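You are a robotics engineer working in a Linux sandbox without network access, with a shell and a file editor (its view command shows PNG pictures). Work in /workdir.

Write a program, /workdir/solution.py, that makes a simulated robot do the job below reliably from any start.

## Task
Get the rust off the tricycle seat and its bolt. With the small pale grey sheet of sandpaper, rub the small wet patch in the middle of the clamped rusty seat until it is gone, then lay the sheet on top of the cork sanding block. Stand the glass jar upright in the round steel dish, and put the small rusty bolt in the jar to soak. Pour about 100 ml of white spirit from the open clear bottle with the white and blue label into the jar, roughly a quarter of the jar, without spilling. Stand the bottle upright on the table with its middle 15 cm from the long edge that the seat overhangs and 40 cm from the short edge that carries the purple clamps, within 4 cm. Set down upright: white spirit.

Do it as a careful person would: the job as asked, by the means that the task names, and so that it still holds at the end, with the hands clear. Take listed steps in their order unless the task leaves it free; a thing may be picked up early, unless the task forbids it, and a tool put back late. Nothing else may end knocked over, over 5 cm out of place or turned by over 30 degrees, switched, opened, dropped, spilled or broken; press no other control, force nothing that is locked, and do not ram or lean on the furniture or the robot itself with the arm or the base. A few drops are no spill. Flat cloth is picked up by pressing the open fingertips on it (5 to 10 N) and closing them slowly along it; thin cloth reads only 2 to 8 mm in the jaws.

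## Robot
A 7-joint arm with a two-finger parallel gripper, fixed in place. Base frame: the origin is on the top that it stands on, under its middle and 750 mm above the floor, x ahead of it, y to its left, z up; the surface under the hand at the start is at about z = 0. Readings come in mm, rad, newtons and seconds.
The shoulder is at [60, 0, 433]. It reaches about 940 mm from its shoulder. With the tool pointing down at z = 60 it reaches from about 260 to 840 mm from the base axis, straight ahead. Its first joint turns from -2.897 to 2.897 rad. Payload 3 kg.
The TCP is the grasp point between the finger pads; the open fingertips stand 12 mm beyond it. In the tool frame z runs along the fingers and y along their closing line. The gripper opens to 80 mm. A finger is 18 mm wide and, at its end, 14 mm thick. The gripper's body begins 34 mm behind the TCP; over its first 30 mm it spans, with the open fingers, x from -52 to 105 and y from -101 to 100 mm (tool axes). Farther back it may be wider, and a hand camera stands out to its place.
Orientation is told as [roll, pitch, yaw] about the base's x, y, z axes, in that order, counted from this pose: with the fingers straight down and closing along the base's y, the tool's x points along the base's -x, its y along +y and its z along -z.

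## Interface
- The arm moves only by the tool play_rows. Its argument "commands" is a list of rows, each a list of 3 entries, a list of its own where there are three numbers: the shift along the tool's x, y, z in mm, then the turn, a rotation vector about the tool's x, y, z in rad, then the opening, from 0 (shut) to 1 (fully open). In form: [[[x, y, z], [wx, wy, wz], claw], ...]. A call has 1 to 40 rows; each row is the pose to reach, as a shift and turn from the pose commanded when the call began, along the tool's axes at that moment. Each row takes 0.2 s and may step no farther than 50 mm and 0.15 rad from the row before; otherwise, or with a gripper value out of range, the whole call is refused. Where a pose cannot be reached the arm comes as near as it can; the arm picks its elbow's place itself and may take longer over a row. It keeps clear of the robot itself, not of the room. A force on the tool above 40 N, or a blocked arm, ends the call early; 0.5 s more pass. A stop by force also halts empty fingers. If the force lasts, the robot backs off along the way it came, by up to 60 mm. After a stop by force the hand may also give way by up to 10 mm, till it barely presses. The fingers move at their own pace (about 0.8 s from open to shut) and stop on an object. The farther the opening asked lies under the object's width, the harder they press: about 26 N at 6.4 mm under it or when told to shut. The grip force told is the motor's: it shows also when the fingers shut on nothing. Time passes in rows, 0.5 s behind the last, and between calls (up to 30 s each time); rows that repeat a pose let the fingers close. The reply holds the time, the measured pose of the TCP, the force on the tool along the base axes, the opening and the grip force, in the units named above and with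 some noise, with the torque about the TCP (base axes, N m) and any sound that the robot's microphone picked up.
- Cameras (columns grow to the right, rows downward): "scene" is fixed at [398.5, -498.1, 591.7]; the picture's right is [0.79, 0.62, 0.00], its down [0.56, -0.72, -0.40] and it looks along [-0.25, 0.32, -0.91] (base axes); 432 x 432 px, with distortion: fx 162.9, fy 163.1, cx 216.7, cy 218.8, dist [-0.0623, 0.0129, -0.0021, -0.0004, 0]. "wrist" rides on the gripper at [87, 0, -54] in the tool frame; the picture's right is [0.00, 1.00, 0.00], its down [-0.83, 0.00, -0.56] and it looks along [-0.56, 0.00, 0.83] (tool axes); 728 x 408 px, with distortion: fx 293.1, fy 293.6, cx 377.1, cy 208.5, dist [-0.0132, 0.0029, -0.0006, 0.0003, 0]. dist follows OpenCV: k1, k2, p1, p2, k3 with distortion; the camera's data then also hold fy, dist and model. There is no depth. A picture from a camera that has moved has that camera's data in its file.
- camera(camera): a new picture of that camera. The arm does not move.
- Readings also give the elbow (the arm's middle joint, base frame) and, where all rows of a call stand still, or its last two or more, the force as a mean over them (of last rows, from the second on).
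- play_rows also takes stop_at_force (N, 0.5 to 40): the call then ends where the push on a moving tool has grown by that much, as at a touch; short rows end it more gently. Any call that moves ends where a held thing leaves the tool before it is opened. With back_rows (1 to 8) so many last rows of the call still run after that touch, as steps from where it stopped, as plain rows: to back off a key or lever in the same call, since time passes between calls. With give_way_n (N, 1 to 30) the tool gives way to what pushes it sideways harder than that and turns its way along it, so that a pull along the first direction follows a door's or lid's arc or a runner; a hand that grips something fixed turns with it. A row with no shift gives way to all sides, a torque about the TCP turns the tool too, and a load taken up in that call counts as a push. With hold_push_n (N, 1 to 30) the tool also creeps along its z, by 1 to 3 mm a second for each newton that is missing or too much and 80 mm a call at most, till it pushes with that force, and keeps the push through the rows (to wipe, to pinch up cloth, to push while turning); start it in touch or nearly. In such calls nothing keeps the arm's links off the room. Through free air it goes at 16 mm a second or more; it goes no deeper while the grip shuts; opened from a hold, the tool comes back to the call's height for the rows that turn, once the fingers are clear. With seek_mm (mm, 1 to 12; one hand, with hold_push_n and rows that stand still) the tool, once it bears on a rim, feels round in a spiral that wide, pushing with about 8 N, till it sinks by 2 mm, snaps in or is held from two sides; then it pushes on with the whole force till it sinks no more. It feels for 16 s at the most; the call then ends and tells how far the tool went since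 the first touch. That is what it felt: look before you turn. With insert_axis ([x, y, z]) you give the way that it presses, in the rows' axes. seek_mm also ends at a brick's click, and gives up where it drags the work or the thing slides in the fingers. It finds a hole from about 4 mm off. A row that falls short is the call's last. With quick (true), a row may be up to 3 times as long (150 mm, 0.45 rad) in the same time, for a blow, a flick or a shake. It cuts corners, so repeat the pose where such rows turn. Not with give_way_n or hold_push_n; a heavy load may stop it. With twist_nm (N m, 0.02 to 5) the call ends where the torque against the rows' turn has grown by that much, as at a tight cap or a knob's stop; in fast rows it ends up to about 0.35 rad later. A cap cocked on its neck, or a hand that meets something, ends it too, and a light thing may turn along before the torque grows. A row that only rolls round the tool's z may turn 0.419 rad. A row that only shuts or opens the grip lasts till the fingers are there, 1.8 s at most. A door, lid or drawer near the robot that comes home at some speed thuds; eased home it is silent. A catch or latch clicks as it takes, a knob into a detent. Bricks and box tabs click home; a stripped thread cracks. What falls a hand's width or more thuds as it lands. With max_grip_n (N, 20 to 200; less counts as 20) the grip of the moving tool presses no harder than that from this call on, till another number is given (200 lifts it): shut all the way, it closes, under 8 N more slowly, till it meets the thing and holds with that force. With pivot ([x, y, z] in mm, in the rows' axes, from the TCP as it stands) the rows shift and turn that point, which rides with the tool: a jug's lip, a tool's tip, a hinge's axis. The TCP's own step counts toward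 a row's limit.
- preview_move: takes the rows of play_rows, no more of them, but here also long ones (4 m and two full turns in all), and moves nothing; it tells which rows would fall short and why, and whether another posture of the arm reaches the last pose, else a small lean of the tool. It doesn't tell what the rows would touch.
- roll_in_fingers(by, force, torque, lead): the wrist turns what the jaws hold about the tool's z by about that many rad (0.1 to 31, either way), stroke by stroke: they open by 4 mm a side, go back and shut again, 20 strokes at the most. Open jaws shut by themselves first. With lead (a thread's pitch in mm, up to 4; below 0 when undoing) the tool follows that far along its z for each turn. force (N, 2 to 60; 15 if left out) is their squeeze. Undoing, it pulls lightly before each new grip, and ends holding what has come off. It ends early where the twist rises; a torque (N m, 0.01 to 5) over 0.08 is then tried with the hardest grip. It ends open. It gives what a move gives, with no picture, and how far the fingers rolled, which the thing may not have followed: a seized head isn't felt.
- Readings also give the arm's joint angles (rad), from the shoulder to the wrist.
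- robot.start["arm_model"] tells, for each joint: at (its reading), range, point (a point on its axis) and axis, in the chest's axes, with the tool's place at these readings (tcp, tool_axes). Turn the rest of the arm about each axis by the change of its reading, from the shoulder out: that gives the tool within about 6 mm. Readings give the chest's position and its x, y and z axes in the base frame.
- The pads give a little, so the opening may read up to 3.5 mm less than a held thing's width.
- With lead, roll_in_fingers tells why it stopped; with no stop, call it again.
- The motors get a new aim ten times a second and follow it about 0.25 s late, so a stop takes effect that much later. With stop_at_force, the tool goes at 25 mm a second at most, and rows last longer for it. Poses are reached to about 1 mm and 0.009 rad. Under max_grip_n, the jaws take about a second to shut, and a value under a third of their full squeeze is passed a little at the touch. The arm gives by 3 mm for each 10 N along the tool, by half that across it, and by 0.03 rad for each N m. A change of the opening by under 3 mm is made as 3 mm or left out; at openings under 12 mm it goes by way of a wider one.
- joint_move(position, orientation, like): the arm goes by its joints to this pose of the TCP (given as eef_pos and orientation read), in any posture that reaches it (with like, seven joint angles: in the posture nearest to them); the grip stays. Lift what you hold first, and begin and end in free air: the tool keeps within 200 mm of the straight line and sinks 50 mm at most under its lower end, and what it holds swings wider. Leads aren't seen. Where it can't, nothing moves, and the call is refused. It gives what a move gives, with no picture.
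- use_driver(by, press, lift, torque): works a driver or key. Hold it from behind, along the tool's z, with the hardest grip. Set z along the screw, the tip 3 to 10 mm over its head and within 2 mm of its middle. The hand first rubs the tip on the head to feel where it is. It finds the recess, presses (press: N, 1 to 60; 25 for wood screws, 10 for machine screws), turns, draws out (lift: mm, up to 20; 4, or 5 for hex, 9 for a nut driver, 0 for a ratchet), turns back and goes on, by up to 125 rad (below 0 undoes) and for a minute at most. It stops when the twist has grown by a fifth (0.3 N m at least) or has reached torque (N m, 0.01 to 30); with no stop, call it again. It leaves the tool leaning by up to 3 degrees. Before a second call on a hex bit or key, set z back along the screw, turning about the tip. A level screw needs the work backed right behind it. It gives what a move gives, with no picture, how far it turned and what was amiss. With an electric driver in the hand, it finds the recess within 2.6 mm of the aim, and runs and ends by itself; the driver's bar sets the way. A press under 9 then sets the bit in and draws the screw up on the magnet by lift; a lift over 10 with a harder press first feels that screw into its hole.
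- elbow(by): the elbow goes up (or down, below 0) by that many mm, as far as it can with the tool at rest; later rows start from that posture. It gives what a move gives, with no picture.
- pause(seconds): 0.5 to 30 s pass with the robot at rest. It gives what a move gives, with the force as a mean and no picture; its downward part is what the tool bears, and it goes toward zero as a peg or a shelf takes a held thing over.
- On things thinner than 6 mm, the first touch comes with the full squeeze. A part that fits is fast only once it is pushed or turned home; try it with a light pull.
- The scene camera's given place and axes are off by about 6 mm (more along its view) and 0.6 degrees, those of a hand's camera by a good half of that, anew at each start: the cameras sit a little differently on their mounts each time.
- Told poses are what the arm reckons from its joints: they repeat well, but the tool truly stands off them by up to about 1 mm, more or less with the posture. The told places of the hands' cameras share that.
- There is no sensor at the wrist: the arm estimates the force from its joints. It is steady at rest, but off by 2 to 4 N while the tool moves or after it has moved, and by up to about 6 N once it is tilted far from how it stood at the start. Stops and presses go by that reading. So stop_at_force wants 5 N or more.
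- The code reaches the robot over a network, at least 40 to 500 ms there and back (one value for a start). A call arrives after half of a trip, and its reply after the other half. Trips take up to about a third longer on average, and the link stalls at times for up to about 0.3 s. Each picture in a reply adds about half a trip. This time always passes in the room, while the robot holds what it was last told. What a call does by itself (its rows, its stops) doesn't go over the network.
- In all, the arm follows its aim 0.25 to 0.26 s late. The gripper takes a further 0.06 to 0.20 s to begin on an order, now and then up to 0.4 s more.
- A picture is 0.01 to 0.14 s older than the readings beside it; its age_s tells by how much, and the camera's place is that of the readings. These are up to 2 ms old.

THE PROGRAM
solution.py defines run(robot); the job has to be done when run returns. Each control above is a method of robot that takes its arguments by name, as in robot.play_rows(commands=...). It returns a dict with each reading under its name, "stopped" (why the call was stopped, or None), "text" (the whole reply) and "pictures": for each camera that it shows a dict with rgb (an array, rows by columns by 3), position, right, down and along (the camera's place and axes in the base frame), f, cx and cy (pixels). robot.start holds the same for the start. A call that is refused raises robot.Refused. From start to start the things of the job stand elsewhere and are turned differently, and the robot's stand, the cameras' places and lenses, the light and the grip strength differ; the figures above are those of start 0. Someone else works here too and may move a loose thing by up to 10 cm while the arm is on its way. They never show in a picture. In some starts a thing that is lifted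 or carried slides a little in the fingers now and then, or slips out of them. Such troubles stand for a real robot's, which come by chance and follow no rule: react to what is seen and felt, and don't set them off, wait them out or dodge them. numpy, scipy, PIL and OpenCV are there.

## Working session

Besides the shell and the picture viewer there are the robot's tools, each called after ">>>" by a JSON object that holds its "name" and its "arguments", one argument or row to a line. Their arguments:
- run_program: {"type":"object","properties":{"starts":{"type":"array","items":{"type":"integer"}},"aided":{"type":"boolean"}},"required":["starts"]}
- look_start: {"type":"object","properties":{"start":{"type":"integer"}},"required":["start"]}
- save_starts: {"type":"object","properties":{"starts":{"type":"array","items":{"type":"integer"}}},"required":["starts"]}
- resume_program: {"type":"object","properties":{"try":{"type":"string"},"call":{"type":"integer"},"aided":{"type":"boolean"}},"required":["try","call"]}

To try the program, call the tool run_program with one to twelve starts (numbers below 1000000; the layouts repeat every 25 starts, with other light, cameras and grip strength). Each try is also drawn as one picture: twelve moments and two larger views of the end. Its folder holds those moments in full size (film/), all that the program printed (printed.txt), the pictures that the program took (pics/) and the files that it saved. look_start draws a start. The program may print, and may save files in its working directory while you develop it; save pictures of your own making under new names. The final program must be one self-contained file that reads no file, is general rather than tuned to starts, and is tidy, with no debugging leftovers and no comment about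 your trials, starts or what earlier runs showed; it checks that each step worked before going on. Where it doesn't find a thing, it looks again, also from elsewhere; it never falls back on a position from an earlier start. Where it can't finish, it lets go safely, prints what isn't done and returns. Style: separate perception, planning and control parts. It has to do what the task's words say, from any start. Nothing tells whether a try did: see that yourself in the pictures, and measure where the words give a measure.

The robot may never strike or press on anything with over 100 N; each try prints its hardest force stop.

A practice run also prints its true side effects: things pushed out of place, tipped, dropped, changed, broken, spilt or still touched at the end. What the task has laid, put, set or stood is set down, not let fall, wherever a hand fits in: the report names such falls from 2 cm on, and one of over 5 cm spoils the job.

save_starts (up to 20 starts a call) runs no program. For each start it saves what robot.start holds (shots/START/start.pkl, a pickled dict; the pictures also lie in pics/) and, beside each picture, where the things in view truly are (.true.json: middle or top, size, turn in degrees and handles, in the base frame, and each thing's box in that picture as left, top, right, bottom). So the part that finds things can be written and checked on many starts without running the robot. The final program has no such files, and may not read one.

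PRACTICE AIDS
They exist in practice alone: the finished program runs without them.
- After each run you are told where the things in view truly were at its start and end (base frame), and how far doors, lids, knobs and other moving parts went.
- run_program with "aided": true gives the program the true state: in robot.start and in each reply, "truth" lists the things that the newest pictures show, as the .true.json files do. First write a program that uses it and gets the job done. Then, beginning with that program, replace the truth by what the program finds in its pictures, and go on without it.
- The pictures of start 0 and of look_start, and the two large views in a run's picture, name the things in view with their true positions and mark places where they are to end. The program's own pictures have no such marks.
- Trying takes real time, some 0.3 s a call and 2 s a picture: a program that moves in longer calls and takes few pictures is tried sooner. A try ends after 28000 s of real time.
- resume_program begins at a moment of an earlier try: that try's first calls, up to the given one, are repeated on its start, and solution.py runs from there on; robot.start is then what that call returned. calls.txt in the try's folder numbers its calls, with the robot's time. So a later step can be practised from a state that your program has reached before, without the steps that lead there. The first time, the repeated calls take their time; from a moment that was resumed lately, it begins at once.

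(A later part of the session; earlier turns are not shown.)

View /workdir/v/a.png

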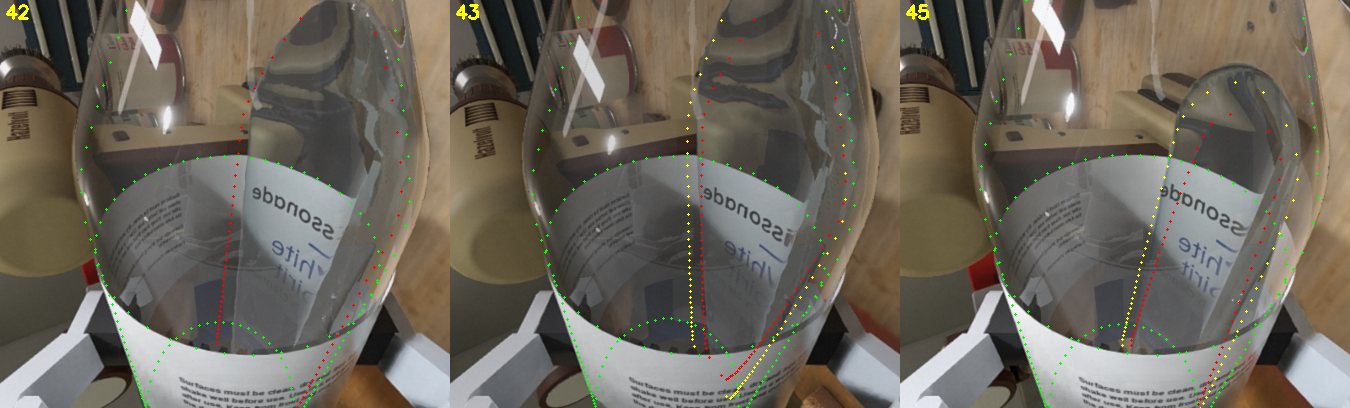

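```bash
cd /workdir && ls && wc -l src/*.py && cat solution.py && cat devrun.py
```

```text
__pycache__
bolts.py
build.py
cl.py
crop.py
crops.py
dev.py
dev2.py
dev3.py
devrun.py
dv.sh
ed.py
geo.py
jl.py
lg.py
lib.py
liq.py
liqv.py
lv.py
mock.py
mock_hooks.py
mont.py
nj.py
nw.py
old
pch.py
pics
pv.py
ratio.py
runs
shots
solution.py
src
start0
strip.py
t1.py
t10.py
t2.py
t3.py
t4.py
t5.py
t6.py
t7.py
t8.py
t9.py
tab.py
tab2.py
tb.py
tg.py
tgv.py
tsv.py
v
wipe.py
    91 src/a_head.py
    47 src/b_things.py
   188 src/c_view.py
   221 src/d_find.py
   141 src/e_room.py
   115 src/f_bottle.py
   138 src/g_scene.py
    77 src/k_kin.py
   228 src/p_plan.py
   325 src/q_routes.py
   130 src/r_arm.py
   124 src/s_scout.py
   326 src/t_job.py
  2151 total
import sys;sys.path.insert(0,"/workdir")
from devrun import run
"""Development wrapper: runs lib.Job with logging."""
import sys,os,time,pickle,traceback;sys.path.insert(0,'/workdir')
import lib
from lib import *
from dev2 import world,kin_of,say
np.set_printoptions(precision=1,suppress=True,linewidth=200)
S=int(os.getcwd().split('start')[-1]) if 'start' in os.getcwd() else 0
OUT=None
def note(*a):
    global OUT
    OUT=OUT or open('dev.txt','w');print(*a,file=OUT,flush=True)
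def caller():
    return '/'.join(f.name for f in traceback.extract_stack()[:-2] if f.filename.endswith('lib.py') and f.name not in('run','attempt','view','<lambda>'))
def instrument(job):
    W,yaw,th,fx=world(S);B=Rotation.from_rotvec(UP*yaw).as_matrix();b=lambda p:((np.asarray(p)[:3]-W(0,0,0))@B)
    arm=job.arm;count=[0];state={};os.makedirs('log',exist_ok=True)
    NAMES=dict(jar='glass jar',dish='steel parts dish',bottle='white spirit bottle',block='sanding block',sheet='sandpaper',bolt='rusty bolt')
    def picture():
        r=arm.robot.camera(camera='wrist');c=dict(r['pictures']['wrist']);c.update(tag=caller(),tcp=arm.place,axes=arm.axes,truth=r.get('truth'),width=arm.width,mount=job.scene.mount)
        state['truth']={t['name']:t for t in c['truth'] or []};pickle.dump(c,open(f'log/{count[0]:03d}.pkl','wb'));count[0]+=1
        state['all']={**state.get('all',{}),**state['truth']};return c
    arm.picture=picture
    def err(name,thing,src='truth'):
        t=state.get(src,{}).get(NAMES[name]);return f"err {apart(t['centre'],thing.place):.1f}" if t and thing else ''
    def wrap_(obj,name,after):
        f=getattr(obj,name)
        def g(*a,**k):
            t=time.process_time()
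            try: r=f(*a,**k)
            except Exception as e:
                if name=='choose' and not os.path.exists('noway.pkl'): pickle.dump((Planner(obj.kin),*a),open('noway.pkl','wb'))
                note(f"  {name} raised {e!r} in {caller()}");raise
            after(r,a,time.process_time()-t);return r
        setattr(obj,name,g)
    sc=job.scene;scores=[]
    for n,(f,e) in list(Scene.FINDERS.items()):
        def g(*a,f=f,n=n):
            r=f(*a);scores.append(round(r[1],2));return r
        Scene.FINDERS[n]=(g,e)
    def took(): r=list(scores);scores.clear();return r
    wrap_(sc,'sketch',lambda r,a,t:note('middle',b(sc.middle),took()))
    wrap_(sc,'build',lambda r,a,t:note(f'build {r} {t:.0f}s goal',b(sc.bottle_goal)[:2],'seat',b(sc.seat.place)[:2],'mount',sc.mount*[1,1,1,57,57,57],took(),[err(n,v,'all')[4:] for n,v in sc.things.items()],sc.unsure or ''))
    wrap_(sc,'look_for',lambda r,a,t:note(f'#{count[0]-1} look {a[0]}',r and b(r.place),took(),err(a[0],r)))
    wrap_(job.scout.planner,'choose',lambda r,a,t:note(f"  plan {caller().split('/')[-2:][0]} way{r[0]} {'J' if r[1].entry is not None else ''} mark {r[1].mark:.2f} lean {r[1].route[-1][4]/DEG:.0f} {t:.0f}s") if t>8 or r[1].mark<0.3 or r[0]>0 else None)
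    wrap_(job,'pick',lambda r,a,t:note(f"held {r.NAME} w {arm.width} grip {arm.reading['grip_force']} t {arm.reading['clock']}"))
    wrap_(arm,'touch',lambda r,a,t:note(f"  touch {arm.place[2]-a[0][2]:.1f} w {arm.width}"))
    wrap_(job,'find_patch',lambda r,a,t:note(f"#{count[0]-1} patch",b(r.place)[:2],np.sum(r.cells),np.round(r.contrast,2)))
    def rest(self,v,f=Patch.rest): r=f(self,v);note(f"#{count[0]-1} rest {r[0]:.2f}",b(r[1])[:2]);return r
    Patch.rest=rest
    def true_bottle():
        t=state['truth'].get(NAMES['bottle']);return t and ((np.array(t['centre'])-arm.place)@arm.axes,t['tilt'])
    wrap_(job.pouring,'gauge',lambda r,a,t:note(f"#{count[0]-1} gauge",np.round(r,2).tolist(),job.scout.hold.bottle.at(121.5),job.scout.hold.bottle.axis[1:]/DEG,f"w {arm.width} tilt {job.pouring.tilt/DEG:.1f} true",true_bottle()))
    wrap_(job.pouring,'pour_once',lambda r,a,t:note(f"  left {job.pouring.left} head {job.pouring.head}"))
    rows=arm.rows
    def rows_(*a,**k):
        q0=arm.joints;p0=arm.pose;r=rows(*a,**k);last=np.atleast_2d(a[0])[-1]
        gap=np.linalg.norm(arm.place-last[:3]);turn=np.linalg.norm(rotvec(arm.axes.T@axes_of(last)))
        if not r and 'hold_push_n' not in k and (gap>6 or turn>0.05):
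            q=q0[None]
            for p in np.atleast_2d(a[0]): q,m=job.scout.planner.kin.solve(q,p[:3],axes_of(p),5)
            note(f'  SHORT {gap:.0f} {turn:.2f}',caller(),len(np.atleast_2d(a[0])),[l[:260] for l in arm.reading['text'].split('\n') if 'row' in l],*[np.round(v,2).tolist() for v in (q0,arm.joints,q[0])])
            pickle.dump((q0,p0,a[0],arm.reading),open(f"short{arm.reading['clock']:.0f}.pkl",'wb'))
        if r and 'stop_at_force' not in k: note('  STOP',r[:120],caller(),b(arm.place))
        return r
    arm.rows=rows_
    att=job.attempt
    def attempt(*steps):
        step=steps[-1];snap(job,step.__name__);r=att(*steps);note(f"== {step.__name__} {r} t {arm.reading['clock']}");return r
    job.attempt=attempt
def snap(job,name):
    sc=job.scene
    st=dict(scene={k:getattr(sc,k) for k in vars(sc) if k not in('views','pairs','reliefs') and not callable(getattr(sc,k))},hold=job.scout.hold,angles=job.arm.angles,opening=job.arm.opening,patch=job.patch,joints=job.arm.joints,pose=job.arm.pose,clock=job.arm.reading['clock'])
    if st['scene']['clutter'] is not None: st['scene']['clutter'].room=st['scene']['clutter'].room.astype(np.float32)
    pickle.dump(st,open(f'before_{name}.pkl','wb'))
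def restore(job,folder,name):
    st=pickle.load(open(f'/workdir/runs/{folder}/before_{name}.pkl','rb'))
    vars(job.scene).update(st['scene']);job.scout.hold=st['hold'];job.arm.angles=st['angles'];job.arm.opening=st['opening'];job.patch=st['patch'];return st
def make(robot):
    if 'arm_model' not in robot.start: robot.start.update({k:v for k,v in pickle.load(open(f'/workdir/shots/{S%25}/start.pkl','rb')).items() if k=='arm_model'})
    job=Job(robot);instrument(job);return job
def epilogue(job):
    if EPILOGUE and job.pouring.full and job.scout.hold is None:
        for el in (56,42,28):
            try: job.scout.look_from(job.scene.things['jar'].place+UP*40,190,[el]);job.scout.view()
            except Trouble: pass
EPILOGUE=True
def run(robot):
    try: job=make(robot);job.run();epilogue(job);import resource;note('MB',resource.getrusage(0).ru_maxrss//1024,'cpu',int(time.process_time()))
    except Exception: note(traceback.format_exc());raise
def resume(robot,folder,name):
    job=make(robot);restore(job,folder,name);steps=[s for _,s in job.steps]
    try:
        for step in steps[[s.__name__ for s in steps].index(name):]:
            if not job.attempt(job.clear_doubts,step): job.attempt(job.let_go);break
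    except Exception: note(traceback.format_exc());raise
```

```bash
cd /workdir && cat src/a_head.py src/b_things.py src/c_view.py
```

```text
import copy
import itertools
import warnings
from contextlib import suppress
from dataclasses import dataclass, field, replace
from functools import cached_property, partial

import cv2
import numpy as np
from scipy import ndimage
from scipy.optimize import brentq, least_squares
from scipy.spatial.transform import Rotation

UP = np.array([0.0, 0.0, 1.0])
TOOL_DOWN = np.diag([-1.0, 1.0, -1.0])
DEG = np.pi / 180


class Trouble(Exception):
    """A step did not work."""


class NoWay(Trouble):
    """The arm cannot get there."""


class FellShort(Trouble):
    """The arm did not get where it was sent."""


class Lost(Trouble):
    """A thing is nowhere to be seen."""


def unit(v):
    v = np.asarray(v, float)
    return v / np.linalg.norm(v, axis=-1, keepdims=True)


def rotvec(matrix):
    return Rotation.from_matrix(matrix).as_rotvec()


def heading(angle):
    return np.stack([np.cos(angle), np.sin(angle), np.zeros_like(angle)], -1)


def bearing(v):
    v = np.asarray(v, float)
    return np.arctan2(v[..., 1], v[..., 0])


def wrap(angle):
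    return (angle + np.pi) % (2 * np.pi) - np.pi


def at_height(point, z):
    return np.array([point[0], point[1], z], float)


def apart(a, b):
    """Horizontal distance."""
    return float(np.hypot(a[0] - b[0], a[1] - b[1]))


def around(count):
    return np.arange(count) * 2 * np.pi / count


def cylinder(radius, heights):
    """Points round the z axis."""
    return np.vstack([heading(around(16)) * radius + UP * z for z in heights])


def pose(place, yaw, lean=0.0, roll=0.0):
    """A tool pose: the fingers lean from straight down toward yaw, and are rolled about themselves."""
    return np.array([*place, yaw, lean, roll], float)


def axes_of(poses):
    angles = np.asarray(poses, float)[..., 3:]
    flat = angles.reshape(-1, 3) * [1, -1, 1] + [0, np.pi, 0]
    return Rotation.from_euler("ZYZ", flat).as_matrix().reshape(*angles.shape, 3)


def shifted(tool_pose, shift):
    return tool_pose + np.r_[shift, 0, 0, 0]


def raised(tool_pose, height):
    return shifted(tool_pose, UP * height)
GOAL_FROM_LONG_EDGE, GOAL_FROM_SHORT_EDGE, GOAL_TOLERANCE = 150.0, 400.0, 30.0
POUR_VOLUME = 100.0

BENCH_WIDTH = 750.0
TIP, FINGER_HALF_WIDTH, FULL_OPENING = 12.0, 9.0, 80.0
SHEET_SIZE = (85.0, 38.0)
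BLOCK_SIZE = (110.0, 62.0, 30.0)
SEAT_TOP, SEAT_AREA, PATCH_RADIUS, CLAMP_TOP = 16.0, 36000.0, 18.0, 58.0
DISH_RADIUS, DISH_HEIGHT, DISH_FLOOR = 75.0, 42.0, 14.0
JAR_RADIUS, JAR_NECK, JAR_HEIGHT = 43.0, 38.5, 100.0
JAR_RIM = [(100.0, 35.5), (100.0, 38.0)]
JAR_BANDS = [(19.0, 42.5), (44.0, 42.5), (78.0, 41.5)]
BOLT_HEIGHT = 29.0
BOTTLE_FLOOR, BOTTLE_WALL = 3.0, 1.5
LABEL_FOOT, LABEL_TOP, RING_HEIGHT, RING_RADIUS = 24.0, 141.0, 221.0, 17.5
BOTTLE_RADIUS, BOTTLE_NECK, BOTTLE_HEIGHT = 38.0, 14.0, 243.0
BOTTLE_PROFILE = np.array([(0, 35), (6, 37.7), (156, 37.7), (162, 36.4), (170, 33), (200, 18.3), (210, 14.5), (243, 14)])
PLATE_CORNERS = np.array([(-195.0, -122.0, 70.0), (150.0, 216.0, 100.0)])
MOUNT_PLAY = np.array([3.0, 3.0, 3.0, 0.006, 0.006, 0.006])


def corner_distance(a, b):
    """Distance from the region where both signed distances are negative."""
    return np.hypot(np.maximum(a, 0), np.maximum(b, 0)) + np.minimum(np.maximum(a, b), 0)


@dataclass
class Solid:
    """An upright cylinder, ring or rounded box to keep clear of."""
    place: np.ndarray
    radius: float
    top: float
    half: tuple = (0.0, 0.0)
    yaw: float = 0.0
    wall: float = np.inf

    def distance(self, points):
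        x, y = points[..., 0] - self.place[0], points[..., 1] - self.place[1]
        cos, sin = np.cos(self.yaw), np.sin(self.yaw)
        side = corner_distance(np.abs(x * cos + y * sin) - self.half[0],
                               np.abs(y * cos - x * sin) - self.half[1]) - self.radius
        return corner_distance(np.maximum(side, -side - self.wall), points[..., 2] - self.top)


STAND_PLATE = Solid(np.array([-22.0, 48.0]), 0.0, 100.0, (173.0, 171.0))
STAND_MAST = Solid(np.array([-160.0, 180.0]), 35.0, 2000.0)
ARM_TRUNK = Solid(np.array([60.0, 0.0]), 85.0, 400.0)
class View:
    """A picture of the wrist camera, with the place and axes that the camera had."""

    def __init__(self, picture, hand_place, hand_axes, opening):
        self.rgb = np.asarray(picture["rgb"], np.float32)
        self.focal = np.array([picture["f"], picture.get("fy", picture["f"])])
        self.centre = np.array([picture["cx"], picture["cy"]])
        self.distortion = picture.get("dist", [0.0] * 5)
        self.told_place = np.array(picture["position"], float)
        self.told_axes = Rotation.from_matrix(np.array([picture[k] for k in ("right", "down", "along")]).T).as_matrix()
        self.hand_place, self.hand_axes = hand_place, hand_axes
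        self.correct(np.zeros(6))
        self.free = np.ones(self.rgb.shape[:2], np.float32)
        for side in (-1, 1):
            self.hide(self.at_hand([(x * half, side * (opening / 2 + y), z) for x in (-1, 1)
                                    for half, z, thick in ((13, TIP + 3, 19), (18, -30, 40)) for y in (-4, thick)]))

    def mounted(self, mount):
        """Place and axes of a camera that sits off its told mount by a shift and a turn."""
        return (self.told_place + self.told_axes @ mount[:3],
                self.told_axes @ Rotation.from_rotvec(mount[3:]).as_matrix())

    def correct(self, mount):
        self.place, self.axes = self.mounted(mount)

    def project(self, points):
        """Pixel columns and rows; far off the picture for points that the camera cannot see."""
        local = (points - self.place) @ self.axes
        x, y = np.moveaxis(local[..., :2] / np.maximum(local[..., 2:], 1e-3), -1, 0).clip(-3, 3)
        k1, k2, p1, p2, _ = self.distortion
        square = x * x + y * y
        gain = 1 + k1 * square + k2 * square ** 2
        bent = np.stack([x * gain + 2 * p1 * x * y + p2 * (square + 2 * x * x),
                         y * gain + 2 * p2 * x * y + p1 * (square + 2 * y * y)], -1)
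        return np.where(local[..., 2:] > 1, bent * self.focal + self.centre, -1000.0)

    def at_hand(self, points):
        """Points in tool axes, turned into the base frame."""
        return self.hand_place + np.asarray(points) @ self.hand_axes.T

    def placed(self, bottle):
        """A bottle's pose, turned from tool axes into the base frame."""
        return BottlePose(self.at_hand(bottle.middle), bottle.axis @ self.hand_axes.T)

    def hide(self, corners):
        """Leaves out the part of the picture that a body covers."""
        pixels = self.project(corners)
        pixels = pixels[pixels[:, 0] > -999]
        if len(pixels):
            cv2.fillConvexPoly(self.free, cv2.convexHull(pixels.astype(np.int32)), 0.0)

    def past(self, solids):
        """The same view without the parts that some round things cover."""
        view = copy.copy(self)
        view.free = self.free.copy()
        for solid in solids:
            view.hide(at_height(solid.place, 0) + cylinder(solid.radius + 3, (solid.place[2], min(solid.top, LABEL_TOP))))
        return view

    def sample(self, image, points):
        """The image's values where the points appear."""
        pixels = self.project(points).astype(np.float32)
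        rows = pixels.reshape(-1, pixels.shape[-2], 2)
        values = cv2.remap(image, rows[..., 0], rows[..., 1], cv2.INTER_LINEAR, borderMode=cv2.BORDER_REPLICATE)
        return values.reshape(points.shape[:-1] + image.shape[2:])

    def sees(self, points):
        """Whether the points are in the picture, and hidden neither by the fingers nor by the robot's plate."""
        pixels = self.project(points)
        inside = ((pixels > 1) & (pixels < np.array(self.rgb.shape[1::-1]) - 2)).all(-1)
        return inside & (self.sample(self.free, points) > 0.99) & ~behind_plate(self.place, points)

    def sharpness(self, points):
        """Pixels for each mm across the line of sight."""
        return self.focal[0] / np.maximum((points - self.place) @ self.axes[:, 2], 1)

    @cached_property
    def shade(self):
        """Logarithm of the brightness: contrasts in it do not depend on the light."""
        return np.log(self.rgb.mean(2) + 8)

    @cached_property
    def tint(self):
        """Red against green and blue against green, as logarithms."""
        logs = np.log(cv2.GaussianBlur(self.rgb, (0, 0), 0.8) + 8)
        return logs[..., [0, 2]] - logs[..., 1:2]


def behind_plate(eye, points):
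    low, high = (PLATE_CORNERS - eye)[:, None] / ((points - eye).reshape(-1, 3) + 1e-9)
    enter, leave = np.minimum(low, high).max(1), np.maximum(low, high).min(1)
    return ((enter < leave) & (enter > 0) & (enter < 1)).reshape(points.shape[:-1])


class Grid:
    """Square cells on a level plane round a middle; rows run along x and columns along y."""

    def __init__(self, middle, half, cell):
        count = int(np.ceil(half / cell))
        steps = np.arange(-count, count + 1) * cell
        self.cell, self.shape = cell, (len(steps), len(steps))
        self.corner = np.asarray(middle[:2], float) + steps[0]
        self.xy = np.asarray(middle[:2], float) + np.stack(np.meshgrid(steps, steps, indexing="ij"), -1)

    def at(self, z):
        return np.dstack([self.xy, np.full(self.shape, float(z))])

    def index(self, points):
        """Rows and columns of the cells that hold the points, or of the nearest at the border."""
        cells = np.rint((points[..., :2] - self.corner) / self.cell).astype(int).clip(0, self.shape[0] - 1)
        return cells[..., 0], cells[..., 1]

    def best(self, score):
        cell = np.unravel_index(np.argmax(score), self.shape)
        return at_height(self.xy[cell], 0), float(score[cell])


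def blur(image, sigma):
    return cv2.GaussianBlur(np.asarray(image, np.float32), (0, 0), sigma)


def grain(image, sigma):
    """Fine detail of even contrast, as bytes."""
    detail = blur(image, 0.7) - blur(image, sigma)
    detail /= np.sqrt(blur(detail ** 2, 2 * sigma)) + 0.008
    return np.clip(128 + 50 * detail, 0, 255).astype(np.uint8)


def find_mount(views, grid):
    """How the camera sits off its told mount: so that the marks on the bench agree between the views."""
    ground = grid.at(0)
    plans = [grain(view.sample(view.shade, ground), 4) for view in views]
    clear = [ndimage.binary_erosion(view.sees(ground) & (np.linalg.norm(ground - view.place, axis=2) < 750),
                                    iterations=10) for view in views]
    matches = []
    for i, j in itertools.combinations(range(len(views)), 2):
        marks = cv2.goodFeaturesToTrack(plans[i], 150, 0.05, 12, mask=(clear[i] & clear[j]).astype(np.uint8),
                                        blockSize=9)
        if marks is None:
            continue
        found, kept, error = cv2.calcOpticalFlowPyrLK(plans[i], plans[j], marks, None, winSize=(21, 21), maxLevel=2)
        kept = (kept[:, 0] > 0) & (error[:, 0] < 22) & (np.abs(found - marks).max((1, 2)) * grid.cell < 20)
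        spots = [np.c_[grid.corner + cells[kept, 0, ::-1] * grid.cell, np.zeros(kept.sum())] for cells in (marks, found)]
        matches.append([(views[k], (spot - views[k].place) @ views[k].axes) for k, spot in zip((i, j), spots)])

    def on_bench(view, rays, mount):
        place, axes = view.mounted(mount)
        rays = rays @ axes.T
        return place[:2] - rays[:, :2] * place[2] / rays[:, 2:]

    def misfit(mount):
        gaps = [(on_bench(*first, mount) - on_bench(*second, mount)).ravel() for first, second in matches]
        return np.concatenate(gaps + [mount / MOUNT_PLAY])

    mount = np.zeros(6)
    for tolerance in (3.0, 0.6):
        mount = least_squares(misfit, mount, loss="cauchy", f_scale=tolerance, x_scale=MOUNT_PLAY).x
    return mount


class Relief:
    """The heights of the surfaces that two views from side by side show."""

    SHIFTS = 128

    def __init__(self, first, second):
        if (second.place - first.place) @ first.axes[:, 0] < 0:
            first, second = second, first
        base = second.place - first.place
        down = unit(np.cross(first.axes[:, 2] + second.axes[:, 2], base))
        self.place, self.axes = first.place, np.array([unit(base), down, np.cross(unit(base), down)]).T
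        self.focal, self.centre = first.focal[0], first.centre + [self.SHIFTS, 0]
        pixels = np.dstack(np.meshgrid(np.arange(first.rgb.shape[1] + self.SHIFTS), np.arange(first.rgb.shape[0])))
        rays = np.dstack([(pixels - self.centre) / self.focal, np.ones(pixels.shape[:2])]) @ self.axes.T
        images = [grain(view.sample(view.shade, view.place + 150 * rays), 3) for view in (first, second)]
        matcher = cv2.StereoSGBM_create(0, self.SHIFTS, 7, P1=400, P2=3200, disp12MaxDiff=1, preFilterCap=63,
                                        uniquenessRatio=12, speckleWindowSize=120, speckleRange=1)
        shift = matcher.compute(*images) / 16
        points = first.place + rays * (self.focal * np.linalg.norm(base) / np.maximum(shift, 1))[..., None]
        known = (shift > 2) & (rays[..., 2] < -0.1) & first.sees(points) & second.sees(points)
        self.image = np.pad(np.where(known, points[..., 2], np.nan), 1, constant_values=np.nan)

    def heights(self, points):
        """The height of what is seen in the direction of each point; NaN where that is not known."""
        local = (points - self.place) @ self.axes
        pixels = local[..., :2] / np.maximum(local[..., 2:], 1e-3) * self.focal + self.centre + 1.5
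        columns, rows = np.moveaxis(pixels.clip(0, np.array(self.image.shape[::-1]) - 1).astype(int), -1, 0)
        return self.image[rows, columns]
```

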